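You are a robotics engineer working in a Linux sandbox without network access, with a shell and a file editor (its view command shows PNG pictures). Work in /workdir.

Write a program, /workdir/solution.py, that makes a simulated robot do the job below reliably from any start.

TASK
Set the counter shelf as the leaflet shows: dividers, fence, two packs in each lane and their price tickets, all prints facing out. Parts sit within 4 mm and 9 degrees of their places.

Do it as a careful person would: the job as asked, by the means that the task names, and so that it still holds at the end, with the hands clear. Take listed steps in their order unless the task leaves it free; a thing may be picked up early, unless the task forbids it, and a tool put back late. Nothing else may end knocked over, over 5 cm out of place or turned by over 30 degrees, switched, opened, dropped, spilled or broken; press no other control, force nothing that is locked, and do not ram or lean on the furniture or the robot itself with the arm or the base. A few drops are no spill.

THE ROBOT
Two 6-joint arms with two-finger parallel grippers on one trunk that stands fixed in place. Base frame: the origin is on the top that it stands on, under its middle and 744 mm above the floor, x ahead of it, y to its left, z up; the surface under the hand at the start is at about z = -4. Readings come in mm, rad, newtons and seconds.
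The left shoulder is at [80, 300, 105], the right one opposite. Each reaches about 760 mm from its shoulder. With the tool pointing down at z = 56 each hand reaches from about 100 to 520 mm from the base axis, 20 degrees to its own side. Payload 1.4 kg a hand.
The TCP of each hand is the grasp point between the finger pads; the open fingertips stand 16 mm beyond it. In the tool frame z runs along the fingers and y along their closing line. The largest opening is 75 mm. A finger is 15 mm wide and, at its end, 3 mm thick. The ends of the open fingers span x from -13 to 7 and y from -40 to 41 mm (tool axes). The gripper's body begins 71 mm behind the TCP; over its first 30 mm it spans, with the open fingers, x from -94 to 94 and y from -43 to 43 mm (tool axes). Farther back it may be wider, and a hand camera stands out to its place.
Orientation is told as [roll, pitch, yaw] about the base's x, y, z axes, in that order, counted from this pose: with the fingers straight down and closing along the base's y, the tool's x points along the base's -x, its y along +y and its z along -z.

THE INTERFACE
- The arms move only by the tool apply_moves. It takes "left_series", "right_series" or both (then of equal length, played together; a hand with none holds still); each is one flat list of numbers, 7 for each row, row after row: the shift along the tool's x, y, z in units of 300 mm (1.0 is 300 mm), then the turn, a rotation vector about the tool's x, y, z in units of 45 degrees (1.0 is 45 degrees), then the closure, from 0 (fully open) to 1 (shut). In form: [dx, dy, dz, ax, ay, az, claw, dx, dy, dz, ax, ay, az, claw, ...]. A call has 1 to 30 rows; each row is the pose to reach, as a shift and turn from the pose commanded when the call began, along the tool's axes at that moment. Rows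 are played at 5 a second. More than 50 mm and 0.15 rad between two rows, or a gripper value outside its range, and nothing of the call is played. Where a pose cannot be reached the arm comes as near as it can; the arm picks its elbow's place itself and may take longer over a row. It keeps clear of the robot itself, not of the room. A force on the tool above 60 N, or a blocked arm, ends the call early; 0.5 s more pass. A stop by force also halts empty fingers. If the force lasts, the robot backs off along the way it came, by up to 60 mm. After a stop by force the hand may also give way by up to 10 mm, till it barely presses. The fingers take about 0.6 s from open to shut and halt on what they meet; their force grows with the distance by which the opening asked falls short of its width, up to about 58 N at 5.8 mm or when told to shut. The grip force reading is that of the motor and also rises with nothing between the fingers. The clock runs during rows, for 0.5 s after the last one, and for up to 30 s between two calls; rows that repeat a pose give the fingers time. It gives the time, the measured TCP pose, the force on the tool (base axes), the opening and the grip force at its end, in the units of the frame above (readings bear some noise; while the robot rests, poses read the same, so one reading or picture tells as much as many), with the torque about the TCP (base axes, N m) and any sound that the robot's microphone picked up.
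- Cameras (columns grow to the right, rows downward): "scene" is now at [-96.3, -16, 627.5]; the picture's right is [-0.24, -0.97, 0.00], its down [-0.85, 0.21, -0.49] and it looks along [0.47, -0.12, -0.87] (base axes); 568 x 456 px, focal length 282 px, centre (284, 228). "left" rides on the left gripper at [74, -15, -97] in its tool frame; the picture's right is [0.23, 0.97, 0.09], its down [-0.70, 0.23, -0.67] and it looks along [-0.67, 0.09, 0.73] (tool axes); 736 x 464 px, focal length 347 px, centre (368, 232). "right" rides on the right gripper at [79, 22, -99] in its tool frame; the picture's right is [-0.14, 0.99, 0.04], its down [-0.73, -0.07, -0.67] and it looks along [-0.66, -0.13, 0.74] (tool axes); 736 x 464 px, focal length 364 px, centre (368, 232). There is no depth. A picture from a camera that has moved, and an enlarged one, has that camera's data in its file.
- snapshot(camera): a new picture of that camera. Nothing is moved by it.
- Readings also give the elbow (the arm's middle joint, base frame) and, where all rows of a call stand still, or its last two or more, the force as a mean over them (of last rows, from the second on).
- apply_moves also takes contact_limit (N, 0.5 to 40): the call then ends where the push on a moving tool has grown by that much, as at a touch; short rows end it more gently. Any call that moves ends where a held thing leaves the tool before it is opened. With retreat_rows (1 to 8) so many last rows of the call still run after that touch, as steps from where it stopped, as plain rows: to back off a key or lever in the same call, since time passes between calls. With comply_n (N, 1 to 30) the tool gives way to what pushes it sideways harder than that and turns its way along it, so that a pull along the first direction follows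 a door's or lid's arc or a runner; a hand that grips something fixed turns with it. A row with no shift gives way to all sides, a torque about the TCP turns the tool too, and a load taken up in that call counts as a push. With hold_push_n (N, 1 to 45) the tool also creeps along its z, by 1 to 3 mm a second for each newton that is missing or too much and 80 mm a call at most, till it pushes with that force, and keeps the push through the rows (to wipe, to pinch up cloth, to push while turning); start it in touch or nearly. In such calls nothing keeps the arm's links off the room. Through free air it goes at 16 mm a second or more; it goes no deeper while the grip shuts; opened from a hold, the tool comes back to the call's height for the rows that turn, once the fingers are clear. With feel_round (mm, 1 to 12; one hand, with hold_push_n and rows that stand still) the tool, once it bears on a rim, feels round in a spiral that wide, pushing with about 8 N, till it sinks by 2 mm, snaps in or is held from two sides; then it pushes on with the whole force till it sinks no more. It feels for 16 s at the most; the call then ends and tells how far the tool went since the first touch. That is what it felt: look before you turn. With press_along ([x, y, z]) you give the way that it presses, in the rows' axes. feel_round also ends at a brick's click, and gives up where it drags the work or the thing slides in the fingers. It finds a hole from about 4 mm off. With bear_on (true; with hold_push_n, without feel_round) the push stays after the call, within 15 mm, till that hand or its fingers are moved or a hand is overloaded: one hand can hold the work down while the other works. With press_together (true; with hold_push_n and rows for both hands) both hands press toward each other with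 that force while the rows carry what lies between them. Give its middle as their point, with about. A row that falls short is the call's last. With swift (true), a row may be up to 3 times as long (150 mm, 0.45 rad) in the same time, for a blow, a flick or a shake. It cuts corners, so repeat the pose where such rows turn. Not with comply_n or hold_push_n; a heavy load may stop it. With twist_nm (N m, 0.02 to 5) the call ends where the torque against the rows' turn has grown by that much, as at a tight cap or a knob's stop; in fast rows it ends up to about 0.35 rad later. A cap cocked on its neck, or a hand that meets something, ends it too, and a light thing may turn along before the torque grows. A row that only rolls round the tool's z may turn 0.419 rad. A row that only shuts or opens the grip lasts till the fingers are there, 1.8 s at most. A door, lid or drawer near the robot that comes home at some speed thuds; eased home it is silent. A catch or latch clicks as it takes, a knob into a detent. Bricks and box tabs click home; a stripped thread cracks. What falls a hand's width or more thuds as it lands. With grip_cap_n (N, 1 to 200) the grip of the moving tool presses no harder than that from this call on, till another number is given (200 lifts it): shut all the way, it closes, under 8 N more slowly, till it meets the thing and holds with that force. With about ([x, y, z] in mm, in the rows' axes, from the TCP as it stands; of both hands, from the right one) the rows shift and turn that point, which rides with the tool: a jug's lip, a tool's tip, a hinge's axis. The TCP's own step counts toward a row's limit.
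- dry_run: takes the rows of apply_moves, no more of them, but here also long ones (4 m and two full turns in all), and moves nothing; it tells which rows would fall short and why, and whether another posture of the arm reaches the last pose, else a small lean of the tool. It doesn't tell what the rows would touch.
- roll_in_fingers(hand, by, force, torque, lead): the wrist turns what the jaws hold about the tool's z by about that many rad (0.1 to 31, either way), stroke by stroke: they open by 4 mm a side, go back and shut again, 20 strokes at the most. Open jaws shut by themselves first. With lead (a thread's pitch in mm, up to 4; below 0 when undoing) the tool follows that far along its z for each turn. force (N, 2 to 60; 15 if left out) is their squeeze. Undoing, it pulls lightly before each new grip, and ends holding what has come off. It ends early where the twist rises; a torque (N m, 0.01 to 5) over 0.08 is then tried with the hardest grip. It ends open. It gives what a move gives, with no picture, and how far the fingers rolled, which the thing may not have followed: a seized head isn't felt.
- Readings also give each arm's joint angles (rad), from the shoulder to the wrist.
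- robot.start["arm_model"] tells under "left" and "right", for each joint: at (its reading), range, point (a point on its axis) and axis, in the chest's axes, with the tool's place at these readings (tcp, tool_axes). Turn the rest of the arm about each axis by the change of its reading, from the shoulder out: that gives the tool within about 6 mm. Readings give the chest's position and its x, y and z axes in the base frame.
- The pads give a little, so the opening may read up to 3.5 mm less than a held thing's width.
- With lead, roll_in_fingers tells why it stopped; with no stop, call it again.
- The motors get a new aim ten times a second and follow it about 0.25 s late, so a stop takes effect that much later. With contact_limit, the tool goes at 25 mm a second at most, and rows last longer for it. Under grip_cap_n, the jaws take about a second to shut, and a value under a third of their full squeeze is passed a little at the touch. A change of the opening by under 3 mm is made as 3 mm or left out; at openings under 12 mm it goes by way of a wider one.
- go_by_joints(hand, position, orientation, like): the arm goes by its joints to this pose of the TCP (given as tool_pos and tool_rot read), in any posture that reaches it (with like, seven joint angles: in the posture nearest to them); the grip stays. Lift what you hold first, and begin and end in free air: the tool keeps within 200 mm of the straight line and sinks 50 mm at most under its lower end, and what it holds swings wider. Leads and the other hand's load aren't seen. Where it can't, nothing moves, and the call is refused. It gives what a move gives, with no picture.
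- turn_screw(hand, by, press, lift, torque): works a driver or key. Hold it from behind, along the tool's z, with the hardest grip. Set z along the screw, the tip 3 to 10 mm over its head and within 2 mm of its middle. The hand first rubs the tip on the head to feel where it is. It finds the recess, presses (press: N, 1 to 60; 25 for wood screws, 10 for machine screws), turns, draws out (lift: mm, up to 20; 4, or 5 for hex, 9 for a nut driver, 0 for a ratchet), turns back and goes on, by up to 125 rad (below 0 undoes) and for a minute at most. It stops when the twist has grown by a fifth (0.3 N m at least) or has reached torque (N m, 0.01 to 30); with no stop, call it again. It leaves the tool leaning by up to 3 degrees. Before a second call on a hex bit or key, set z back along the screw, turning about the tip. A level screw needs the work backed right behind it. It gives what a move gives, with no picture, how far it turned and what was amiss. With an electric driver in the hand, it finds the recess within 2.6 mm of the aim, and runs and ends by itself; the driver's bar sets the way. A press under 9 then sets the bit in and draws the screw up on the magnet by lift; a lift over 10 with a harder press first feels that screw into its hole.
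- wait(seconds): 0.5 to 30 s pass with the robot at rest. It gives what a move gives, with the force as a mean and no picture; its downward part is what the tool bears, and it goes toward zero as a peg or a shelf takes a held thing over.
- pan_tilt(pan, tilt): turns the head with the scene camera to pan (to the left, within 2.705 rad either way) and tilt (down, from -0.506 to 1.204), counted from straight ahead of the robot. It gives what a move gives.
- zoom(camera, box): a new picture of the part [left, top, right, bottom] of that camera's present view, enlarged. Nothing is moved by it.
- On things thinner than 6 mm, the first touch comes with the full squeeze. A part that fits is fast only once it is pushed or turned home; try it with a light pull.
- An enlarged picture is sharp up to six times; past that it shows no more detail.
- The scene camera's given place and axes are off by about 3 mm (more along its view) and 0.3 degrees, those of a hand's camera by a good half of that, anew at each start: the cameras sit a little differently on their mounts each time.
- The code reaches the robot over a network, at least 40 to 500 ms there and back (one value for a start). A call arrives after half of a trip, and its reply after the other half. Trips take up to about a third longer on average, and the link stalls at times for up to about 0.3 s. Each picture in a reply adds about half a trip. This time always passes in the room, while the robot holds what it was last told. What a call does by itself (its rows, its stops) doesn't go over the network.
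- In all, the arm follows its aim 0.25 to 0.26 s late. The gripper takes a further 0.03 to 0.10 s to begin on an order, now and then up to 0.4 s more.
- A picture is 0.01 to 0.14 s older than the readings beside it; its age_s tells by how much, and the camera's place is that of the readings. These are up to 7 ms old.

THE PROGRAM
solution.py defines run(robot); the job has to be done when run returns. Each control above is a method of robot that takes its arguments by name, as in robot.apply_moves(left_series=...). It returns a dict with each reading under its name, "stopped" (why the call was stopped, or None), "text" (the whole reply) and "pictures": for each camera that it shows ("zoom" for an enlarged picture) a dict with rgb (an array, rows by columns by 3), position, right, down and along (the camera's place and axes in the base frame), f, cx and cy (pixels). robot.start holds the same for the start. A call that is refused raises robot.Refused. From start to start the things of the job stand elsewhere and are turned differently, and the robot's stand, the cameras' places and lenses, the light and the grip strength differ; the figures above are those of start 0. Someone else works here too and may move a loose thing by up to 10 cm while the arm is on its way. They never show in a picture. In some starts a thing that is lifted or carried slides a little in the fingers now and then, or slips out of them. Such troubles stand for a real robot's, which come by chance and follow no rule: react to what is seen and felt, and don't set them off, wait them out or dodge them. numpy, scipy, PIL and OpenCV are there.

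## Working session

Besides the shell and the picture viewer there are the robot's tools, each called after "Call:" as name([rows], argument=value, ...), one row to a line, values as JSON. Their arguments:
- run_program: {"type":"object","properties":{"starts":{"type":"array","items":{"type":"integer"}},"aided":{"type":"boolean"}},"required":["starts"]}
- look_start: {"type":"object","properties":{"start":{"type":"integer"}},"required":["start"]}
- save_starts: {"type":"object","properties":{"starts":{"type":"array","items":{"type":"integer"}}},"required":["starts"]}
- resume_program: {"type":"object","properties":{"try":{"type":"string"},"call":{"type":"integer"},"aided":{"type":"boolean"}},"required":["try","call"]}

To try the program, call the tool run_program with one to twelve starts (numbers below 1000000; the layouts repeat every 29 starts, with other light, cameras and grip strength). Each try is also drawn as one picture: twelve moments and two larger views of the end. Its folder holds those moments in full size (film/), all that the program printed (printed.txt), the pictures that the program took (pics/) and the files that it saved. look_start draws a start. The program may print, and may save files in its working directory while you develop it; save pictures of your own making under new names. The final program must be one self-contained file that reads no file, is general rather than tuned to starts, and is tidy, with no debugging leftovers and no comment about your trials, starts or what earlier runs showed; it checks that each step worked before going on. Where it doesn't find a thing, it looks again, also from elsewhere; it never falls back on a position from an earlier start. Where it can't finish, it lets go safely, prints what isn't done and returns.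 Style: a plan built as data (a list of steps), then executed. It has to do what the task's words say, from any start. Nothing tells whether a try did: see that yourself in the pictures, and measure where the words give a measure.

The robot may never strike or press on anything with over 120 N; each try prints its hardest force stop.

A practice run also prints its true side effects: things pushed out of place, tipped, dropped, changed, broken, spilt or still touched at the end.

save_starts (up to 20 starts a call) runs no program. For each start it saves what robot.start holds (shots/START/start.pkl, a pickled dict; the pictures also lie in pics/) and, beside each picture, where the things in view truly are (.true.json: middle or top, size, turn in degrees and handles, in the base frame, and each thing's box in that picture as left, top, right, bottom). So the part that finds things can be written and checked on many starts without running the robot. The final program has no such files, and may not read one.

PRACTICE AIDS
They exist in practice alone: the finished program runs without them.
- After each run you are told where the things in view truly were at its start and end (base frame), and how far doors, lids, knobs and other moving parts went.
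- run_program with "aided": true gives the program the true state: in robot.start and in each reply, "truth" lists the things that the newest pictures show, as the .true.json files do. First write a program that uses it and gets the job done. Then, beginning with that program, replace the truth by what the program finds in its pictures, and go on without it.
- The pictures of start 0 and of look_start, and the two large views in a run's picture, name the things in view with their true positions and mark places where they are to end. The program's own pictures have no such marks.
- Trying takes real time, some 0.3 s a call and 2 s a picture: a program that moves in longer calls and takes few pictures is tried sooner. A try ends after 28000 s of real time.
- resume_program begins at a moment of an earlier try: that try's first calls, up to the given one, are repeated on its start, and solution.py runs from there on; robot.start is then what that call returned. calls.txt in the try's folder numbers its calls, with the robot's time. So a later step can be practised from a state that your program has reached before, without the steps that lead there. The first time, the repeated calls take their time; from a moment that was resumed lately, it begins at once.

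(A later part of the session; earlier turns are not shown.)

```bash
cd /workdir && cat src/30_vision.py src/40_survey.py
```

```text
# ---------------------------------------------------------------------------
# Pictures, and fitting shapes to their edges
# ---------------------------------------------------------------------------

DIRECTIONS = 12


def camera_pose(picture):
    axes = np.column_stack([picture["right"], picture["down"], picture["along"]])
    return pose(picture["position"], Rotation.from_matrix(axes).as_matrix())


class View:
    """A picture with its camera, and the parts of the robot that stand in its way."""

    def __init__(self, picture, at=None, blockers=Boxes()):
        self.at = camera_pose(picture) if at is None else at
        self.rgb = np.ascontiguousarray(picture["rgb"], dtype=np.uint8)
        self.f = float(picture["f"])
        self.centre = np.array([picture["cx"], picture["cy"]]) - 0.5
        self.size = np.array(self.rgb.shape[1::-1])
        self.blockers = blockers
        self.white = np.full(3, 150.0)

    @property
    def eye(self):
        return self.at[:3, 3]

    def move_to(self, at):
        self.at, self.blockers = at, self.blockers.placed(at @ inverse(self.at))

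    def local(self, points):
        return (points - self.eye) @ self.at[:3, :3]

    def pixels(self, points):
        local = self.local(np.asarray(points, float))
        return self.centre + self.f * local[..., :2] / np.maximum(local[..., 2:], 1.0)

    def shows(self, points, border=0):
        pixels = self.pixels(points)
        inside = np.all((pixels >= border) & (pixels <= self.size - 1 - border), axis=-1)
        return inside & (self.local(points)[..., 2] > 20)

    def sees(self, points, blockers=Boxes(), border=0):
        return self.shows(points, border) & ~(self.blockers + blockers).hide(self.eye, points).any(axis=1)

    def flow(self, points):
        """How each point's pixel changes as the point moves: N x 2 x 3."""
        local = self.local(points)
        axes = self.at[:3, :3].T
        slope = (local[:, :2] / local[:, 2:])[:, :, None]
        return (axes[None, :2] - slope * axes[2]) * (self.f / local[:, 2])[:, None, None]

    def rays(self, pixels):
        flat = (np.asarray(pixels, float) - self.centre) / self.f
        return np.concatenate([flat, np.ones_like(flat[..., :1])], axis=-1) @ self.at[:3, :3].T

    def at_height(self, pixels, z):
        rays = self.rays(pixels)
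        return self.eye + rays * (z - self.eye[2]) / rays[..., 2:]

    def sample(self, pixels):
        """The picture's colours at a 2-d array of pixel places."""
        return cv2.remap(self.rgb, pixels.astype(np.float32), None, cv2.INTER_LINEAR,
                         borderMode=cv2.BORDER_REPLICATE).astype(np.float32)

    def balance(self, points):
        """Take the colour seen at most of these points as white."""
        if len(points) > 20:
            self.white = np.median(self.sample(self.pixels(points)[None])[0], axis=0) + 1

    def tint(self, points):
        """Hue (degrees, -60 to 300), saturation and brightness at these points."""
        if not len(points):
            return np.zeros((3, 0))
        pixels = self.pixels(points).reshape(len(points), -1, 2)
        rgb = sum(self.sample(pixels + 0.5 * corner[1:]) for corner in SIGNS[:4]) / (4 * self.white)
        hue, saturation, brightness = cv2.split(cv2.cvtColor(rgb.astype(np.float32), cv2.COLOR_RGB2HSV))
        return np.reshape([(hue + 60) % 360 - 60, saturation, brightness], (3, *points.shape[:-1]))

    @cached_property
    def edge_maps(self):
        """For each edge direction, each pixel's distance (quarter pixels) from an edge that runs so."""
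        xx = yy = xy = 0
        for channel in cv2.split(self.rgb):
            smooth = np.log(cv2.GaussianBlur(channel.astype(np.float32), (0, 0), 1.0) + 25)
            dx, dy = cv2.Sobel(smooth, cv2.CV_32F, 1, 0), cv2.Sobel(smooth, cv2.CV_32F, 0, 1)
            xx, yy, xy = xx + dx * dx, yy + dy * dy, xy + dx * dy
        angle, strength = 0.5 * np.arctan2(2 * xy, xx - yy), np.sqrt((xx + yy) / 3) * 1000
        floor = max(60.0, 2.2 * float(np.median(strength[::3, ::3])))
        rows, columns = np.nonzero(cv2.Canny((strength * np.cos(angle)).astype(np.int16),
                                             (strength * np.sin(angle)).astype(np.int16),
                                             floor, 1.5 * floor, L2gradient=True))
        maps = np.ones((DIRECTIONS, *angle.shape), np.uint8)
        for k, layer in enumerate(maps):
            layer[rows, columns] = np.cos(2 * (angle[rows, columns] - k * math.pi / DIRECTIONS)) < 0.8
            layer[:] = np.minimum(4 * cv2.distanceTransform(layer, cv2.DIST_L2, 3).clip(0, 64) + 0.5, 255)
        return maps

    def nearness(self, pixels, tangents, reach):
        """How near (0 to 1) each pixel is to an edge along its tangent; 0 outside the picture."""
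        kind = np.rint(np.arctan2(tangents[..., 0], -tangents[..., 1]) * DIRECTIONS / math.pi).astype(int)
        index = np.rint(pixels).astype(int)
        column, row = np.clip(index[..., 0], 0, self.size[0] - 1), np.clip(index[..., 1], 0, self.size[1] - 1)
        near = np.maximum(0.0, 1 - (self.edge_maps[kind % DIRECTIONS, row, column] / (4.0 * reach)) ** 2)
        return near * (column == index[..., 0]) * (row == index[..., 1])

    def edge_offsets(self, points, directions, bright, reach):
        """Across each edge point: the normal, and the offset and clarity of the nearest clear edge."""
        flow = self.flow(points)
        tangents = unit(np.einsum("nij,nj->ni", flow, directions))
        normals = tangents[:, ::-1] * [1, -1]
        side = np.sign(np.einsum("ni,nij,nj->n", normals, flow, bright))
        steps = np.arange(-2 * math.ceil(reach) - 4, 2 * math.ceil(reach) + 5) / 2
        line = self.pixels(points)[:, None] + normals[:, None] * steps[:, None]
        profile = sum(self.sample(line + tangents[:, None] * along) for along in (-2, -1, 0, 1, 2)) / 5
        slope = ndimage.gaussian_filter1d(profile, 1.4, axis=1, order=1, mode="nearest") * 2
        slope /= profile.mean(axis=(1, 2), keepdims=True) + 25
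        strength = np.where(side[:, None] == 0, np.sqrt((slope ** 2).mean(axis=2)),
                            slope.mean(axis=2) * side[:, None])
        middle, before, after = strength[:, 3:-3], strength[:, 2:-4], strength[:, 4:-2]
        peak = (middle > before) & (middle >= after) & (middle > 0.008)
        merit = peak * middle / (np.abs(middle) + 0.03) * np.exp(-(steps[3:-3] / reach) ** 2)
        rows, best = np.arange(len(points)), merit.argmax(axis=1)
        a, b, c = before[rows, best], middle[rows, best], after[rows, best]
        offsets = steps[3:-3][best] + 0.25 * (a - c) / np.minimum(a - 2 * b + c, -1e-9)
        found = merit[rows, best] > 0
        clarity = found * b * b / (b * b + 0.018 ** 2)
        return np.einsum("ni,nij->nj", normals, flow), offsets * found, clarity


def freedom(shift=(0, 0, 0), turn=(0, 0, 0), size=0.0, axes=np.eye(3)):
    """The expected errors of a pose, as columns of (shift, turn, growth)."""
    columns = np.zeros((7, 7))
    columns[:3, :3], columns[3:6, 3:6], columns[6, 6] = axes * shift, axes * turn, size
    return columns[:, columns.any(axis=0)]


def point_motion(points, pivot):
    """How points move with a shift, a turn and a growth about the pivot: N x 3 x 7."""
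    arm = points - pivot
    out = np.zeros((len(points), 3, 7))
    out[:, :, :3] = np.eye(3)
    out[:, :, 3:6] = np.cross(np.eye(3), arm[:, None]).transpose(0, 2, 1)
    out[:, :, 6] = arm
    return out


class Fit:
    """The pose of a shape that best explains the edges in some views.

    It may differ from the guess by a mix of the columns of `loose`, about `pivot`.
    """

    def __init__(self, views, shape, guess, scale, loose, pivot=None, blockers=Boxes()):
        self.views, self.shape, self.blockers = views, shape, blockers
        self.guess, self.guessed_scale, self.loose = guess, scale, loose
        self.pivot = guess[:3, 3] if pivot is None else pivot
        self.mix = np.zeros(loose.shape[1])
        self.information = np.zeros((7, 7))
        self.support = self.seen = 0.0

    @property
    def change(self):
        return self.loose @ self.mix

    @property
    def merit(self):
        """The support, less something for how far the fit has strayed."""
        return self.support - (0.002 + 0.3 / max(self.seen, 12)) * self.mix @ self.mix

    @property
    def verdict(self):
        """Whether the views show the shape; None if too little of it is in sight."""
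        return self.support > (0.3 if self.shape.faint else 0.4) if self.seen >= 25 else None

    @property
    def scale(self):
        return self.guessed_scale * (1 + self.change[6])

    @property
    def at(self):
        change = self.change
        turn = rot_of(change[3:6])
        arm = (1 + change[6]) * turn @ (self.guess[:3, 3] - self.pivot)
        return pose(self.pivot + change[:3] + arm, turn @ self.guess[:3, :3])

    def edges(self, view):
        rows = self.shape.in_sight(view, self.at, self.scale, self.blockers)
        return rows[:, :3], rows[:, 3:6], rows[:, 6:9], rows[:, 14]

    def refine(self, reaches=(4, 3, 2, 2)):
        for reach in reaches:
            table = [np.zeros((0, 10))]
            for view in self.views:
                points, directions, bright, trust = self.edges(view)
                if len(points):
                    across, offsets, clarity = view.edge_offsets(points, directions, bright, reach)
                    slopes = np.einsum("ni,nij->nj", across, point_motion(points, self.pivot + self.change[:3]))
                    trust = trust / (1 + np.sum((across * SHAPE_NOISE / EDGE_NOISE) ** 2, axis=1))
                    table.append(np.column_stack([slopes, offsets, clarity, trust]))
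            table = np.vstack(table)
            slopes, (offsets, clarity, trust) = table[:, :7], table[:, 7:].T
            rates, step = slopes @ self.loose, np.zeros_like(self.mix)
            for width in (0.6 * reach, 0.4 * reach, 0.3 * reach):
                weights = trust * clarity / (1 + ((offsets - rates @ step) / width) ** 2) ** 2
                step = np.linalg.solve(rates.T @ (rates * weights[:, None]) + np.eye(len(step)),
                                       rates.T @ (weights * offsets) - self.mix)
            self.mix = self.mix + step
            self.information = slopes.T @ (slopes * weights[:, None])
            self.seen = len(offsets)
            self.support = float(np.sum(clarity * np.exp(-((offsets - rates @ step) / 1.2) ** 2))) / max(self.seen, 12)
        return self

    def search(self, tries=1500, rivals=3):
        """Find the pose from far off: breed random mixes on the edge maps, and refine the best."""
        random = np.random.default_rng(0)
        parts = []
        for view in self.views:
            points, directions, _, trust = self.edges(view)
            some = random.permutation(len(points))[:240 // len(self.views)]
            if len(some):
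                flow = view.flow(points[some])
                rate = (flow @ point_motion(points[some], self.pivot) @ self.loose).reshape(2 * len(some), -1)
                parts.append((view, view.pixels(points[some]), np.einsum("nij,nj->ni", flow, directions[some]),
                              rate, np.sqrt(trust[some])))
        if not parts:
            return self
        rates, total = np.vstack([part[3] for part in parts]), sum(part[4].sum() for part in parts)
        gains, ways = np.linalg.eigh(rates.T @ rates * 2 / len(rates))
        gains = np.sqrt(np.maximum(gains, 1e-9))
        mixes = random.normal(size=(tries, len(gains))) * 1.2
        mixes[0] = 0
        reach = max(4.0, 0.35 * gains.max())
        while True:
            merit = sum(view.nearness(pixels + (mixes @ rate.T).reshape(len(mixes), -1, 2), tangents, reach) @ weights
                        for view, pixels, tangents, rate, weights in parts) / total
            mixes = mixes[np.argsort(0.002 * (mixes ** 2).sum(axis=1) - merit)]
            done = reach <= 2.5
            mixes = mixes[apart(mixes @ ways * gains, 3.0 if done else 0.6 * reach, rivals if done else 16)]
            if done:
                break
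            brood = random.normal(size=(tries // 32, *mixes.shape)) * np.minimum(0.35 * reach / gains, 0.6) @ ways.T
            mixes = np.vstack([mixes, *(mixes + brood)])
            reach = max(2.5, 0.7 * reach)
        start, results = self.mix, []
        for mix in mixes:
            self.mix = start + mix
            self.refine((3, 2))
            results.append((self.merit, self.mix))
        self.mix = max(results, key=lambda result: result[0])[1]
        return self.refine((2, 2))


def apart(points, distance, count):
    """The numbers of the first points that keep this distance from those before them."""
    left, chosen = np.arange(len(points)), []
    while len(left) and len(chosen) < count:
        chosen.append(left[0])
        left = left[np.linalg.norm(points[left] - points[left[0]], axis=1) > distance]
    return chosen


# ---------------------------------------------------------------------------
# Telling things in a picture
# ---------------------------------------------------------------------------
# The world's frame is the scene camera's, scaled so that the table lies at TABLE.
# Each arm finds out through its own camera how that frame lies to its joints.

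TABLE = -4.0
CELL = 2.0
GRID = np.stack(np.meshgrid(np.arange(-160, 800, CELL), np.arange(-1040, 840, CELL), indexing="ij"), axis=-1)
# Lowest hue, highest hue and least saturation.
HUES = {"red": (-18, 15.5, 0.45), "orange": (15.5, 35.5, 0.5), "yellow": (35.5, 62, 0.5),
        "blue": (198, 236, 0.38), "green": (95, 175, 0.33)}
# Strips of a face (start, end, width; in half sizes) that are printed on the front and plain on the back.
PRINTED_STRIPS = {"pack": [((-0.6, z), (0.6, z), (0, 0.14)) for z in (0.72, -0.07)],
                  "ticket": [((-0.6, z), (0.6, z), (0, 0.15)) for z in (0.65, 0.5)]}


def level(z, every=1):
    """The grid's points at this height."""
    return np.insert(GRID[::every, ::every], 2, z, axis=-1)


def has_colour(tint, colour, slack=0.0):
    if colour == "white":
        return (tint[1] < 0.22 + 0.015 * slack) & (tint[2] > 0.3)
    low, high, saturation = HUES[colour]
    return (tint[0] > low - slack) & (tint[0] < high + slack) & (tint[1] > saturation - 0.015 * slack) & (tint[2] > 0.1)


def paint(view, thing, at, blockers, slack=0.0):
    """How well (0 to 1) the view shows the part's colour at this pose, and the hue that it has there."""
    low = {"pack": -0.85, "fence": -0.2}.get(thing.kind, 0.7)
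    lattice = itertools.product(np.linspace(-0.88, 0.88, 12), (-0.8, 0, 0.8) if thing.kind == "pack" else (0,),
                                np.linspace(low, 0.95, 5))
    points = apply(at, np.array(list(lattice)) * thing.half)
    tint = view.tint(points[view.sees(points, blockers)])
    if thing.kind == "divider":
        return np.sum(has_colour(tint, thing.paint, slack)) / max(tint.shape[1], 12), 0.0
    hues = tint[0, has_colour(tint, thing.paint, slack + 4 * (thing.kind == "pack"))]
    return min(1.0, 2 * len(hues) / max(tint.shape[1], 12)), float(np.median(hues)) if len(hues) else 0.0


def front_evidence(view, thing, at, blockers):
    """Above 0 if the part's front is where this pose has it, below 0 if its back is there."""
    eye = apply(inverse(at), view.eye)
    side, pixels_per_mm = np.sign(eye[1]), view.f * abs(eye[1]) / (eye @ eye)
    ink = 0.0
    for start, end, width in PRINTED_STRIPS[thing.kind]:
        strip = np.linspace(start, end, 40) + np.linspace((0, 0), width, 4)[:, None]
        points = apply(at, np.insert(strip, 1, side, axis=-1) * thing.half)
        if abs(unit(eye)[1]) > 0.2 and view.sees(points.reshape(-1, 3), blockers.grown(1.0)).all():
            rgb = view.sample(view.pixels(points))
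            detail = np.std(rgb - ndimage.gaussian_filter1d(rgb, 4, axis=1)) / (rgb.mean() + 10)
            ink += np.clip(math.log(detail / 0.035 + 1e-3), -1, 1)
    return float(-side * min(pixels_per_mm, 2.0) * ink)


def shadow(body, z, eye=UP * 1e6):
    """The cells of the level z that the eye has in line with these boxes."""
    mask = np.zeros(GRID.shape[:2], np.uint8)
    for corners in body.corners():
        rays = corners - eye
        cells = (eye + rays * (z - eye[2]) / np.minimum(rays[:, 2:], -10.0))[:, :2] - GRID[0, 0]
        cv2.fillConvexPoly(mask, cv2.convexHull(np.rint(cells[:, ::-1] / CELL).astype(np.int32)), 1)
    return mask > 0


def sweep(view, rows, top, z, mask, count, period=math.pi):
    """The likeliest places and turns at height z of a body with these edge rows, its points `top` on the mask."""
    middle, size = top.mean(axis=0), np.ptp(top[:, :2], axis=0) / 2
    fill = np.ones((2 * int(size.min() / CELL / 2) + 3,) * 2)
    cells = np.argwhere(cv2.morphologyEx(mask.astype(np.uint8), cv2.MORPH_CLOSE, fill))
    rows = rows[np.random.default_rng(0).permutation(len(rows))[:120]]
    padded = np.pad(mask, 80)
    places = (cells + 80) @ (padded.shape[1], 1)
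    found = []
    for yaw in np.arange(0, period, 2.5 / size.max()):
        turn = rot_z(yaw)
        steps = np.rint(((top - middle) @ turn.T)[:, :2] / CELL).astype(int) @ (padded.shape[1], 1)
        cover = padded.ravel()[places[:, None] + steps].mean(axis=1)
        spots = np.insert(GRID[0, 0] + CELL * cells[cover > 0.55] - (turn @ middle)[:2], 2, z, axis=1)
        cover = cover[cover > 0.55]
        for some, kept in ((rows[:36], 150), (rows, 60)):
            points = spots[:, None] + some[:, :3] @ turn.T
            pixels = view.pixels(points)
            merit = cover * view.nearness(pixels, view.pixels(points + some[:, 3:6] @ turn.T) - pixels, 3.5).mean(axis=1)
            best = np.argsort(-merit)[:kept]
            spots, cover, merit = spots[best], cover[best], merit[best]
        found.append(np.column_stack([spots, np.full(len(spots), yaw), merit]))
    found = np.vstack(found)
    found = found[np.argsort(-found[:, 4])]
    phase = found[:, 3] * 2 * math.pi / period
    marks = np.column_stack([found[:, :2], 0.4 * size.max() * np.cos(phase), 0.4 * size.max() * np.sin(phase)])
    return [pose(each[:3], rot_z(each[3])) for each in found[apart(marks, 10.0, count)]]


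def header_guesses(view, shelf, scale):
    """Poses of the shelf that go with the green band of its header."""
    points = level(TABLE + (SHELF_TOP - 2) * scale)
    mask = ndimage.binary_dilation(has_colour(view.tint(points), "green") & view.shows(points))
    top = np.array([(x, 66.8, SHELF_TOP) for x in np.linspace(-135, 135, 16)]) * scale
    return sweep(view, shelf.shape.lines(scale), top, TABLE, mask, 3, 2 * math.pi)


def find_shelf(view, shelf):
    guesses = [(at, scale) for scale in (0.93, 0.97, 1.01, 1.05, 1.09) for at in header_guesses(view, shelf, scale)]
    loose = freedom((4, 4, 0), (0, 0, 0.02), 0.02)
    fit = max((Fit([view], shelf.shape, at, scale, loose).search(700, 2) for at, scale in guesses),
              key=lambda each: each.support, default=None)
    fit = fit and Fit([view], shelf.shape, fit.at, fit.scale, 0.4 * loose).search(700, 2)
    return fit if fit and fit.support > 0.6 else None


def find_leaflet(view, overview, shelf):
    """The leaflet behind the shelf, and the lanes' colours from left to right as its fourth picture has them."""
    leaflet, upright = Thing("leaflet"), rot_z(-math.pi / 2) @ rot_x(-LEAFLET_LEAN)
    fits = []
    for x, y in itertools.product((130, 180, 230), range(-210, 211, 70)):
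        rough = Fit([overview], leaflet.shape, pose(shelf.at[:3, 3] + (x, y, LEAFLET_FOOT), upright), 1.0,
                    freedom((25, 30, 0), (0, 0, 0.13), 0.04), blockers=shelf.body()).search(700, 2)
        fits.append(Fit([view], leaflet.shape, rough.at, rough.scale, freedom((5, 5, 0), (0, 0, 0.015), 0.015),
                        blockers=shelf.body()).search(700, 2))
    patches = np.array([[(x + a, 0, z + b) for a in range(-5, 6) for b in range(-4, 5)]
                        for x, z in ((127, 214), (145.5, 213), (164, 209), (183, 207))])
    for fit in sorted(fits, key=lambda each: (0.5 - each.support) * each.seen):
        hues, saturations, _ = np.median(view.tint(apply(fit.at, fit.scale * patches)), axis=2)
        if fit.support > 0.6 and saturations.min() > 0.15 and np.diff(np.sort(hues)).min() > 8:
            leaflet.at, leaflet.scale = fit.at, fit.scale
            return leaflet, [COLOURS[rank] for rank in np.argsort(np.argsort(hues))]
    return None, None


def find_walls(view, leaflet, blockers):
    """Walls along the table's far and right edges: the clearest long lines behind and beside the leaflet."""
    best = (0.0,)
    for yaw in yaw_of(leaflet.at) + np.arange(-0.16, 0.161, 0.01):
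        frame, merit, edges = pose(leaflet.at[:3, 3], rot_z(yaw)), 0.0, []
        for axis, across, along in ((0, np.arange(380, 800, 4), np.arange(-500, 100, 15)),
                                    (1, np.arange(60, 400, 4), np.arange(-600, 550, 15))):
            flat = np.stack(np.meshgrid(across, along, indexing="ij")[::1 - 2 * axis], axis=-1)
            points = apply(frame, np.insert(flat, 2, 0, axis=-1))
            seen = view.sees(points.reshape(-1, 3), blockers).reshape(flat.shape[:2])
            shade = np.log(view.sample(view.pixels(points)) + 10)
            steps = np.minimum(np.linalg.norm(shade[3:] - shade[:-3], axis=2), 0.2) * (seen[3:] & seen[:-3])
            merit += steps.mean(axis=1).max()
            edges.append(across[steps.mean(axis=1).argmax()] + 6)
        best = max(best, (merit, *edges, frame), key=lambda each: each[0])
    _, right, far, frame = best
    return boxes([(right, right + 500), (-2000, 2000), (-100, 1500)],
                 [(-2000, 2000), (far, far + 500), (-100, 1500)]).placed(frame)


def find_parts(view, thing, foot, known, region):
    """The merits, hues and poses of parts like this one that stand at the height `foot` in this region."""
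    half, blockers = thing.half, bodies(known)
    z = foot + 2 * half[2]
    points = level(z)
    tint = view.tint(points)
    rows = thing.shape.lines(thing.scale)
    if thing.kind == "divider":
        mask = (tint[1] < 0.2) & (tint[2] > 0.7) & (tint[2] > ndimage.uniform_filter(tint[2], 7) + 0.04)
    else:
        mask = has_colour(tint, thing.paint, 4 * (thing.kind == "pack"))
        mask &= tint[2] > 0.45 * (thing.kind == "ticket")
    mask &= view.shows(points) & region
    if thing.kind == "pack":
        taller = blockers[blockers.corners()[:, :, 2].max(axis=1) > z + 20]
        mask |= shadow(taller, z, view.eye) & ndimage.maximum_filter(ndimage.minimum_filter(mask, 3), 11)
    else:
        bulky = [other for other in known if other.kind not in ("divider", "fence", "ticket")]
        mask = ndimage.binary_dilation(mask)
        mask &= (thing.kind == "fence") | ~shadow(bodies(bulky).grown(2) + view.blockers, z, view.eye)
        rows = rows[rows[:, 2] > -0.2 * half[2]]
    top = np.array([(x, y, 0) for x in np.sin(np.linspace(-1.3, 1.3, 10)) for y in (-1, 1)]) * (half - 3).clip(0)
    loose, out = freedom((3, 3, 0.5), (0, 0, 2 / half[0])), []
    for at in sweep(view, rows, top, foot + half[2], mask & ~shadow(blockers.grown(3), z), 24):
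        fit = Fit([view], thing.shape, at, thing.scale, loose, blockers=blockers).refine((4, 3, 3))
        if fit.support * paint(view, thing, fit.at, blockers)[0] > 0.3:
            fit = max(fit, Fit([view], thing.shape, fit.at, thing.scale, 2 * loose, blockers=blockers).search(320, 2),
                      key=lambda each: each.support)
            share, hue = paint(view, thing, fit.at, blockers)
            out.append((fit.support * share * min(1.0, 0.55 + fit.seen / len(thing.shape.lines(1))), hue, fit.at))
    return out
```

```bash
cd /workdir && cat src/42_fallen.py src/45_world.py src/50_arm.py
```

```text
# ---------------------------------------------------------------------------
# Finding a part that may lie anyhow
# ---------------------------------------------------------------------------

# How far a part may end from where it fell, and at which heights over the table it is likely to rest.
BOUNCE, RESTING_HEIGHTS = 230.0, (0, 0, 0, RACK_FLOOR, SHELF_FLOOR, RACK_TOP)


def silhouette(view, body):
    """The pixels of a view that these boxes cover."""
    mask = np.zeros(view.size[::-1], np.uint8)
    for corners in body.corners():
        if view.local(corners)[:, 2].min() > 5:
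            cv2.fillConvexPoly(mask, cv2.convexHull(np.rint(view.pixels(corners)).astype(np.int32)), 1)
    return mask > 0


class Traces:
    """What one view shows that might be a part, beside the known things."""

    def __init__(self, view, part, known):
        self.view, self.part = view, part
        self.lines = np.random.default_rng(0).permutation(part.shape.lines(part.scale))
        self.face = np.array(list(itertools.product((-0.7, -0.25, 0.25, 0.7), (0,), (-0.55, 0, 0.55)))) * part.half
        hue, saturation, _ = tint = view.tint(view.eye + 100 * view.rays(np.indices(view.size).T))
        colour = has_colour(tint, part.paint, 5) * 1.0
        if part.colour and part.hue is not None and part.hue < 90:
            colour *= np.clip(0.45 + 3 * (saturation - HUES[part.colour][2]), 0, 1)
            colour *= np.clip(2.5 - np.abs(hue - part.hue) / 8, 0, 1)
        standing = joined(thing.body()[1:2] if thing.kind == "shelf" else thing.body() for thing in known)
        alike = standing[np.array([thing.paint == part.paint for thing in known])]
        self.colour = ndimage.grey_opening(colour, 2) * ~silhouette(view, alike.grown(2) + view.blockers)
        plain = (colour > 0) & (view.edge_maps.min(axis=0) > 10) | (part.paint != "white")
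        maps = [ndimage.maximum_filter(self.colour, 7), silhouette(view, standing + view.blockers), plain]
        self.maps = np.stack([np.pad(each, 1, constant_values=rim) for each, rim in zip(maps, (0, 1, 1))])

    def at(self, pixels):
        """How much of the part's colour is beside these pixels, whether things cover them, and whether they're plain."""
        column, row = np.moveaxis(np.rint(pixels + 1).clip(0, self.view.size + 1).astype(int), -1, 0)
        return self.maps[:, row, column]

    def merits(self, poses, reach, count):
        """How well the part's edges, at each of these poses, run along edges of its colour."""
        view, half, lines = self.view, self.part.half, self.lines[:count]
        middles, turns = poses[:, None, :3, 3], poses[:, :3, :3].transpose(0, 2, 1)
        points, eye = middles + lines[:, :3] @ turns, (view.eye - middles) @ poses[:, :3, :3]
        pixels = view.pixels(points)
        colour, covered, _ = self.at(pixels)
        near = view.nearness(pixels, view.pixels(points + lines[:, 3:] @ turns) - pixels, reach)
        plain = self.at(view.pixels(middles + self.face @ turns))[1:].max(axis=0).mean(axis=1, keepdims=True)
        plain[np.abs(unit(eye)[..., 1]) < 0.45] = 0.9
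        facing = (eye / half * np.trunc(1.01 * lines[:, :3] / half) > 1).any(axis=2)
        return np.average(np.maximum(plain * colour * (0.2 + 0.8 * near), 0.25 * covered), 1, facing + 1e-6)

    def looks(self, fit):
        """For the points of a fit's edges and of its face that are in sight, how well each looks like the part."""
        side = unit(self.view.eye - fit.at[:3, 3]) @ fit.at[:3, 1]
        face = apply(fit.at, self.face + (0, 4 * np.sign(side), 0))
        face = face[self.view.sees(face, fit.blockers) & (abs(side) > 0.35)]
        return self.at(self.view.pixels(fit.edges(self.view)[0]))[0], self.at(self.view.pixels(face))[2]


def scatter(random, part, traces, spot, count):
    """Random poses in which the part rests near a spot, with a point of it on its colour in these traces."""
    pixels = np.argwhere(traces.colour ** 4 > random.random(traces.colour.shape))[:, ::-1]
    reach = BOUNCE + part.half.max()
    pixels = pixels[np.linalg.norm(traces.view.at_height(pixels, TABLE + 20)[:, :2] - spot[:2], axis=1) < reach]
    if not len(pixels):
        return np.zeros((0, 4, 4))
    sides = np.array([(0, 0), (1, 0), (0, 1)][:2 + (part.kind == "pack")]) * math.pi / 2
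    leans = random.choice(sides, count) + random.normal(size=(count, 2)) * random.choice((0, 0, 0.5), (count, 1))
    leans[:, 1] *= min(1.0, 50 / part.half[0]) ** 2
    turns = Rotation.from_euler("xyz", np.column_stack([leans, random.uniform(0, 2 * math.pi, count)])).as_matrix()
    heights = TABLE + random.choice(RESTING_HEIGHTS, count) + np.abs(turns[:, 2]) @ part.half
    inside = (turns @ random.uniform(-part.half, part.half, (count, 3))[..., None])[..., 0]
    poses = np.tile(np.eye(4), (count, 1, 1))
    poses[:, :3, :3] = turns
    poses[:, :3, 3] = traces.view.at_height(random.choice(pixels, count), (heights + inside[:, 2])[:, None]) - inside
    return poses


def find_anyhow(views, part, known, spot):
    """The merit and pose of the best fit of a part near a spot: random poses are bred, and the best are refined."""
    random, blockers = np.random.default_rng(len(views)), bodies(known)
    all_traces = [Traces(view, part, known) for view in views]
    solid = blockers + boxes([(-2000, 2000), (-2000, 2000), (-500, TABLE)])

    def fittest(poses, reach, count, kept):
        merits = sum(traces.merits(poses, reach, count) for traces in all_traces) if len(poses) else np.zeros(0)
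        return poses[np.argsort(-merits)[:kept]]

    poses = np.vstack([fittest(scatter(random, part, traces, spot, 10000), 12, 24, 300)
                       for traces in all_traces for _ in range(20 if part.paint == "white" else 4)])
    for reach in np.geomspace(12, 3, 14):
        poses = fittest(poses, reach, 64, 3000)
        poses = poses[part.body(poses).clearance(solid, 1) > -reach]
        if not len(poses):
            return 0.0, None
        spreads = (poses[:, :3, :3] * part.half) @ poses[:, :3, :3].transpose(0, 2, 1)
        parents = poses[apart(np.hstack([poses[:, :3, 3], spreads.reshape(-1, 9)]), 3 + reach, 70)]
        brood = np.repeat(parents, 80, axis=0)
        steps = random.normal(size=(len(brood), 6)) * random.uniform(0.1, 0.5, (len(brood), 1)) * reach
        levers = np.sqrt(part.half @ part.half - part.half ** 2)
        brood[:, :3, 3] += steps[:, :3]
        brood[:, :3, :3] = brood[:, :3, :3] @ Rotation.from_rotvec(1.5 * steps[:, 3:] / levers).as_matrix()
        poses = np.vstack([parents, brood])
    finds = []
    for at in parents[:12]:
        fit = Fit(views, part.shape, at, part.scale, tumbling(part, at, 2.5), blockers=blockers).search(500, 2)
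        edges, faces = zip(*(traces.looks(fit) for traces in all_traces))
        in_sight = 0.6 + sorted(map(len, edges))[-2] / len(all_traces[0].lines)
        shares = [in_sight, *(1.2 * np.mean(np.concatenate([[1], *each])) for each in (edges, faces))]
        finds.append((fit.support * np.minimum(shares, 1).prod(), fit.at))
    return max(finds, key=lambda find: find[0])


def tumbling(part, at, spread):
    """The freedom of a part to shift and turn in all ways, so that its corners move by about `spread`."""
    return freedom((spread,) * 3, spread / np.sqrt(part.half @ part.half - part.half ** 2), axes=at[:3, :3])


# ---------------------------------------------------------------------------
# What is known of the table
# ---------------------------------------------------------------------------

# The least merit of a find, and between which distances from the shelf it is looked for.
SOUGHT = {"pack": (0.6, 0, 700), "sign": (0.25, 320, 800), "fence": (0.45, 0, 500), "divider": (0.55, 0, 480),
          "ticket": (0.55, 0, 500)}
CLUTTER_CELLS, CLUTTER_HEIGHT, RACK_LENGTH = 10, 45.0, 130.0


class World:
    def __init__(self):
        self.shelf, self.leaflet, self.sign, self.lanes = Thing("shelf"), Thing("leaflet"), Thing("sign"), None
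        self.parts = [Thing("divider") for _ in range(3)] + [Thing("fence")]
        self.parts += [Thing(kind, colour) for kind in ("pack", "pack", "ticket") for colour in COLOURS]
        self.walls = self.clutter = Boxes()
        self.bare, self.taken, self.racks = (np.zeros(GRID.shape[:2], bool) for _ in range(3))

    @property
    def known(self):
        return [thing for thing in (self.shelf, self.leaflet, self.sign, *self.parts) if thing.at is not None]

    @property
    def missing(self):
        return [part for part in self.parts if part.at is None]

    @property
    def loose(self):
        return [part for part in self.parts if part.at is not None and part.seat is None]

    @property
    def loose_plates(self):
        return [part for part in self.loose if part.kind != "pack"]

    def scenery(self, things):
        """The edges of these things as one shape, with all known things to hide them."""
        rows, count = [], 0
        for thing in things:
            rows.append(thing.shape.placed_rows(thing.at, thing.scale))
            rows[-1][:, 12] += count * (rows[-1][:, 12] >= 0)
            count += len(thing.shape.body)
        return Shape(bodies(things) + bodies(self.known, things), np.vstack(rows))

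    def balance(self, view):
        """Set the view's white by the table."""
        points = level(TABLE, 10)[10:32, 25:80].reshape(-1, 3)
        view.balance(points[view.sees(points, bodies(self.parts))])
        return view

    def move_shelf(self, at):
        self.shelf.at = at
        for part in self.parts:
            if part.seat is not None:
                part.at = at @ part.seat

    def seat_of(self, at):
        """This pose in the shelf's frame, or None if it lies outside the shelf."""
        seat = inverse(self.shelf.at) @ at
        return seat if np.all(np.abs(seat[:2, 3]) < self.shelf.half[:2]) else None

    def put(self, part, at):
        """Note where a part rests; with None, that it is in a hand or lost."""
        part.at, part.seat = at, None if at is None else self.seat_of(at)

    def lose(self, part):
        """Note that a part is not where it was thought to be."""
        part.not_at.append(part.at)
        self.put(part, None)

    def free_poses(self, part, shunned):
        """Poses in which the part can stand on bare table, each with the space that is left round it."""
        free = ndimage.binary_closing(self.bare, iterations=2) & ~self.taken
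        free &= ~shadow(bodies(self.known, [part]) + self.clutter + shunned, TABLE)
        space = CELL * ndimage.distance_transform_edt(free)
        spots, out = GRID[::8, ::8][space[::8, ::8] > 10], []
        outline = np.array([(x, y, 0) for x in np.linspace(-1, 1, 9) for y in (-1, 1)]) * part.half
        for turn in map(rot_z, np.arange(12) * math.pi / 6):
            cells = (spots[:, None] + (outline @ turn.T)[:, :2] - GRID[0, 0]) / CELL
            left = ndimage.map_coordinates(space, cells.transpose(2, 0, 1), order=0).min(axis=1)
            good, left, chosen = spots[left > 10], left[left > 10], set()
            stretch = [np.abs(np.linalg.norm(good - base[:2], axis=1) - 300) for base in ARM_BASE.values()]
            for awkward in (*stretch, np.maximum(*stretch)):
                order = np.argsort(awkward / 100 + 25 / left)
                chosen.update(order[apart(good[order], 60, 8)])
            out += [(pose((*good[k], TABLE + part.half[2]), turn), left[k]) for k in chosen]
        return out

    def take_in_fixtures(self, view, overview):
        """Find the shelf, the leaflet and the walls, as far as they are not known."""
        if not self.lanes:
            fit = find_shelf(view, self.shelf)
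            if fit:
                self.move_shelf(fit.at)
                for thing in (self.shelf, *self.parts):
                    thing.scale = fit.scale
        if self.shelf.at is not None and not self.lanes:
            leaflet, self.lanes = find_leaflet(view, overview, self.shelf)
            if leaflet:
                self.leaflet = leaflet
                self.walls = find_walls(overview, leaflet, bodies(self.known))

    def take_in_parts(self, view):
        """Find in this view what is missing, and note which way the parts face and where the table is bare."""
        wanted, distance = self.missing, np.linalg.norm(GRID - self.shelf.at[:2, 3], axis=-1)
        for kind, (least, near, far) in SOUGHT.items():
            region = ~shadow(self.walls, TABLE) & (distance >= near) & (distance < far)
            self.seek(view, kind, least, region)
            fellows = [plate for plate in self.loose_plates if plate.kind == kind]
            self.seek(view, kind, least, shadow(bodies(fellows).grown(90), TABLE) if fellows else region)
        self.note_facing(view, wanted)
        self.note_table(view)

    def seek(self, view, kind, least, region):
        wanted = [each for each in (self.sign, *self.parts) if each.kind == kind and each.at is None]
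        foot = TABLE + RACK_FLOOR * self.shelf.scale * (kind != "pack")
        finds = [(*find, colour) for colour, thing in {each.colour: each for each in wanted}.items()
                 for find in find_parts(view, thing, foot, self.known, region)]
        for merit, hue, at, colour in sorted(finds, key=lambda find: -find[0]):
            thing = next((each for each in wanted if each.colour == colour and each.at is None), None)
            if thing and merit - 0.25 * self.doubts(thing, at) > least and self.could_be(thing, at, hue):
                for plate in self.loose_plates if kind == "pack" else ():
                    if plate.body().clearance(thing.body(at), 9)[0] < 1:
                        plate.at = plate.hue = None
                thing.at, thing.hue, thing.front = at, hue, 0.0

    def doubts(self, thing, at):
        """How much speaks against a find: that it was wrong before, or that it isn't in the rack of its kind."""
        strays = any(plate.kind == thing.kind and gap(plate.at, at)[0] > RACK_LENGTH for plate in self.loose_plates)
        return strays + sum(gap(wrong, at)[0] < 10 for wrong in thing.not_at)

    def could_be(self, thing, at, hue):
        """Whether there is room for the thing here, and its hue goes with those of its kind."""
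        for other in self.parts:
            if thing.colour and other.kind == thing.kind and other.hue is not None:
                order = np.sign(COLOURS.index(thing.colour) - COLOURS.index(other.colour))
                if order * (hue - other.hue) < 6 if order else abs(hue - other.hue) > 9:
                    return False
        others = bodies(self.known, self.loose_plates if thing.kind == "pack" else ())
        return thing.body(at).clearance(others + self.walls, 9)[0] > (4 if thing.kind == "divider" else -4)

    def note_facing(self, view, parts):
        for part in parts:
            if part.kind in PRINTED_STRIPS and part.at is not None:
                part.front += front_evidence(view, part, part.at, bodies(self.known, [part]))
                if part.front < 0:
                    self.put(part, part.at @ HALF_TURN)
                    part.front = -part.front

    def note_table(self, view):
        points = level(TABLE + 10)
        hidden = shadow(bodies(self.known).grown(6) + view.blockers, TABLE + 10, view.eye)
        seen = view.shows(points) & ~hidden & ~shadow(self.walls.grown(25), TABLE) & (GRID[..., 0] > 40)
        seen &= np.linalg.norm(GRID - view.eye[:2], axis=-1) < 1.6 * view.eye[2]
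        _, saturation, brightness = view.tint(points)
        self.taken |= seen & ndimage.binary_opening((saturation > 0.3) | (brightness < 0.3))
        self.bare |= seen & (saturation < 0.2) & (ndimage.morphological_gradient(brightness, 2) < 0.1)
        self.bare |= shadow(bodies(part for part in self.parts if part.kind == "pack").grown(8), TABLE)
        self.racks |= shadow(bodies(self.loose_plates).grown(60), TABLE)
        tiles = [mask.reshape(-1, CLUTTER_CELLS, mask.shape[1] // CLUTTER_CELLS, CLUTTER_CELLS).mean(axis=(1, 3))
                 for mask in (self.taken, self.racks)]
        side = CELL * CLUTTER_CELLS
        self.clutter = joined(boxes([(x, x + side), (y, y + side), (TABLE, TABLE + height)]) for (x, y), height in zip(
            GRID[::CLUTTER_CELLS, ::CLUTTER_CELLS][tiles[0] > 0.1],
            np.where(tiles[1] > 0, RACK_TOP * self.shelf.scale, CLUTTER_HEIGHT)[tiles[0] > 0.1]))


# ---------------------------------------------------------------------------
# An arm, and where it truly is
# ---------------------------------------------------------------------------

# Expected errors: joint zeros (6), sag of shoulder and elbow (2), place (3), lean (2) and scale of the stand.
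# Then shifts and turns: of the camera on its bracket, of the tool as it is just now, and of a held part.
ERROR_SPREAD = np.repeat([0.03, 0.006, 7.0, 0.004, 0.008, 1.3, 0.003, 1.8, 0.005, 0], [6, 2, 3, 2, 1, 3, 3, 3, 3, 6])
BRACKET, PASSING, SLIDE = slice(14, 20), slice(20, 26), slice(26, 32)
# How a part may have shifted and turned between the fingers, in the tool's axes.
SLIDING = np.r_[np.zeros(26), 1.0, 0.3, 1.0, 0.003, 0.02, 0.003]


def nudge(change):
    return pose(change[:3], rot_of(change[3:]))


class Arm:
    """Maps between postures as read and poses in the world, and learns that map from pictures (a Kalman filter)."""

    def __init__(self, hand, mount, is_allowed):
        self.hand, self.mount, self.base = hand, mount, ARM_BASE[hand]
        self.is_allowed = is_allowed  # tells whether the robot lets an arm take a posture
        self.q = self.opening = None
        self.part = self.grasp = None  # what the hand holds, and its pose in the tool's frame when it was taken
        self.forget()

    def forget(self):
        self.errors, self.covariance, self.sightings = 0 * ERROR_SPREAD, np.diag(ERROR_SPREAD ** 2), 0

    def arrive(self, q):
        """The farther the arm has gone, the less is left of the tool's passing error."""
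        kept = np.ones_like(self.errors)
        kept[PASSING] = 0.96 * math.exp(-way_length([q if self.q is None else self.q, q]) / 600)
        self.q, self.errors = q, kept * self.errors
        self.covariance = np.outer(kept, kept) * self.covariance + np.diag((1 - kept ** 2) * ERROR_SPREAD ** 2)

    def hold(self, part, grasp=None):
        self.part, self.grasp = part, grasp
        self.errors[SLIDE] = self.covariance[SLIDE] = self.covariance[:, SLIDE] = 0
        self.covariance += np.diag(0.8 * SLIDING) ** 2

    @staticmethod
    def bend(q, errors):
        upper, fore = math.sin(q[1]), math.sin(q[1] + q[2] - FOREARM_BEND)
        return errors[:6] + (0, errors[6] * (upper + 0.7 * fore), errors[7] * fore, 0, 0, 0)

    def tool(self, q=None, errors=None):
        q, errors = self.q if q is None else q, self.errors if errors is None else errors
        tool, lean, passing = forward(self.hand, q + self.bend(q, errors)), rot_of((*errors[11:13], 0)), errors[PASSING]
        position = self.base + errors[8:11] + passing[:3] + (1 + errors[13]) * lean @ (tool[:3, 3] - self.base)
        return pose(position, rot_of(passing[3:]) @ lean @ tool[:3, :3])

    def camera(self, q=None, errors=None):
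        return self.tool(q, errors) @ self.mount @ nudge((self.errors if errors is None else errors)[BRACKET])

    def held(self, errors=None):
        """The held part's pose in the tool's frame."""
        return nudge((self.errors if errors is None else errors)[SLIDE]) @ self.grasp

    def load(self):
        return self.part.body(self.held()) if self.part else Boxes()

    def reach(self, tool, margin=0.0):
        """The posture that brings the tool to this pose, or None."""
        errors, passing, lean = self.errors, self.errors[PASSING], rot_of((*self.errors[11:13], 0))
        position = self.base + lean.T @ (tool[:3, 3] - self.base - errors[8:11] - passing[:3]) / (1 + errors[13])
        bent = posture(self.hand, pose(position, lean.T @ rot_of(-passing[3:]) @ tool[:3, :3]), -0.2)
        if bent is None:
            return None
        q = bent - self.bend(bent - errors[:6], errors)
        return q if min((np.minimum(q, bent) - Q_LOW).min(), (Q_HIGH - np.maximum(q, bent)).min()) >= margin else None

    def reach_leaning(self, tool, pivot, most, margin=0.03):
        """As reach, but the tool may lean outward about the pivot, by as little as will do."""
        across = unit(np.cross(tool[:3, 3] - self.base, UP))
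        for lean in np.arange(0, most + 1e-6, 0.025):
            q = self.reach(pose(pivot, rot_of(lean * across)) @ pose(-pivot) @ tool, margin)
            if q is not None:
                return q
        return None

    def rates(self, seems, pivot):
        """How a pose that depends on the errors shifts, and turns about the pivot, with each of them."""
        undo, steps = inverse(seems(self.errors)), np.maximum(0.01 * ERROR_SPREAD, 1e-4)
        moves = np.array([seems(self.errors + step) @ undo for step in np.diag(steps)])
        return np.hstack([moves[:, :3] @ (*pivot, 1) - pivot, moves[:, (2, 0, 1), (1, 2, 0)]]).T / steps

    def doubt(self, q):
        """The variance of the TCP's place in this posture, as the hand's camera would judge it."""
        rates = self.rates(lambda errors: self.camera(q, errors), self.tool(q)[:3, 3])[:3]
        return np.trace(rates @ self.covariance @ rates.T)

    def learn(self, view, shape, scale, seems, noise, blockers):
        """Learn from a shape whose pose in the view is seems(errors). Returns the fit."""
        tcp = self.tool()[:3, 3]
        rates = self.rates(seems, tcp)
        gain = self.covariance @ rates.T
        spread = rates @ gain + np.diag(np.repeat([noise, noise / 350], 3) ** 2)
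        loose = np.vstack([np.linalg.cholesky(spread), np.zeros(6)])
        fit = Fit([view], shape, seems(self.errors), scale, loose, tcp, blockers)
        if fit.search(5000 if self.sightings < 4 else 800).verdict:
            information = fit.information[:6, :6]
            self.errors = self.errors + gain @ np.linalg.solve(spread, fit.change[:6])
            learnt = gain @ information @ np.linalg.solve(np.eye(6) + spread @ information, gain.T)
            self.covariance = self.covariance - (learnt + learnt.T) / 2
        return fit

    def locate(self, view, scenery, noise):
        """Learn from how the hand's view shows scenery whose places are known this well. Returns the verdict."""
        fit = self.learn(view, scenery, 1.0, lambda errors: view.at @ inverse(self.camera(None, errors)), noise,
                         self.load().placed(self.tool()).grown(2.5))
        view.move_to(self.camera())
        verdict = fit.verdict if fit.seen > 150 else None
        self.sightings += bool(verdict)
        return verdict

    def watch_part(self, hand_view, scene_view, blockers):
        """Learn from how the views show the held part, which now and then slides far. Returns their verdicts."""
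        def in_scene(errors):
            return self.tool(None, errors) @ self.held(errors)

        def in_hand(errors):
            return hand_view.at @ inverse(self.camera(None, errors)) @ in_scene(errors)

        errors, covariance, outcomes = self.errors, self.covariance, []
        for slide, rarity in ((0.3, 0.0), (4.0, 0.12)):
            self.errors, self.covariance = errors, covariance + np.diag(slide * SLIDING) ** 2
            fits = [self.learn(view, self.part.shape, self.part.scale, seems, noise, blockers)
                    for view, seems, noise in ((hand_view, in_hand, 0.3), (scene_view, in_scene, 0.6))]
            support = sum(fit.support * fit.seen for fit in fits) / (sum(fit.seen for fit in fits) + 20)
            outcomes.append((support - rarity, self.errors, self.covariance, fits))
        _, self.errors, self.covariance, fits = max(outcomes, key=lambda each: each[0])
        return [fit.verdict for fit in fits]
```

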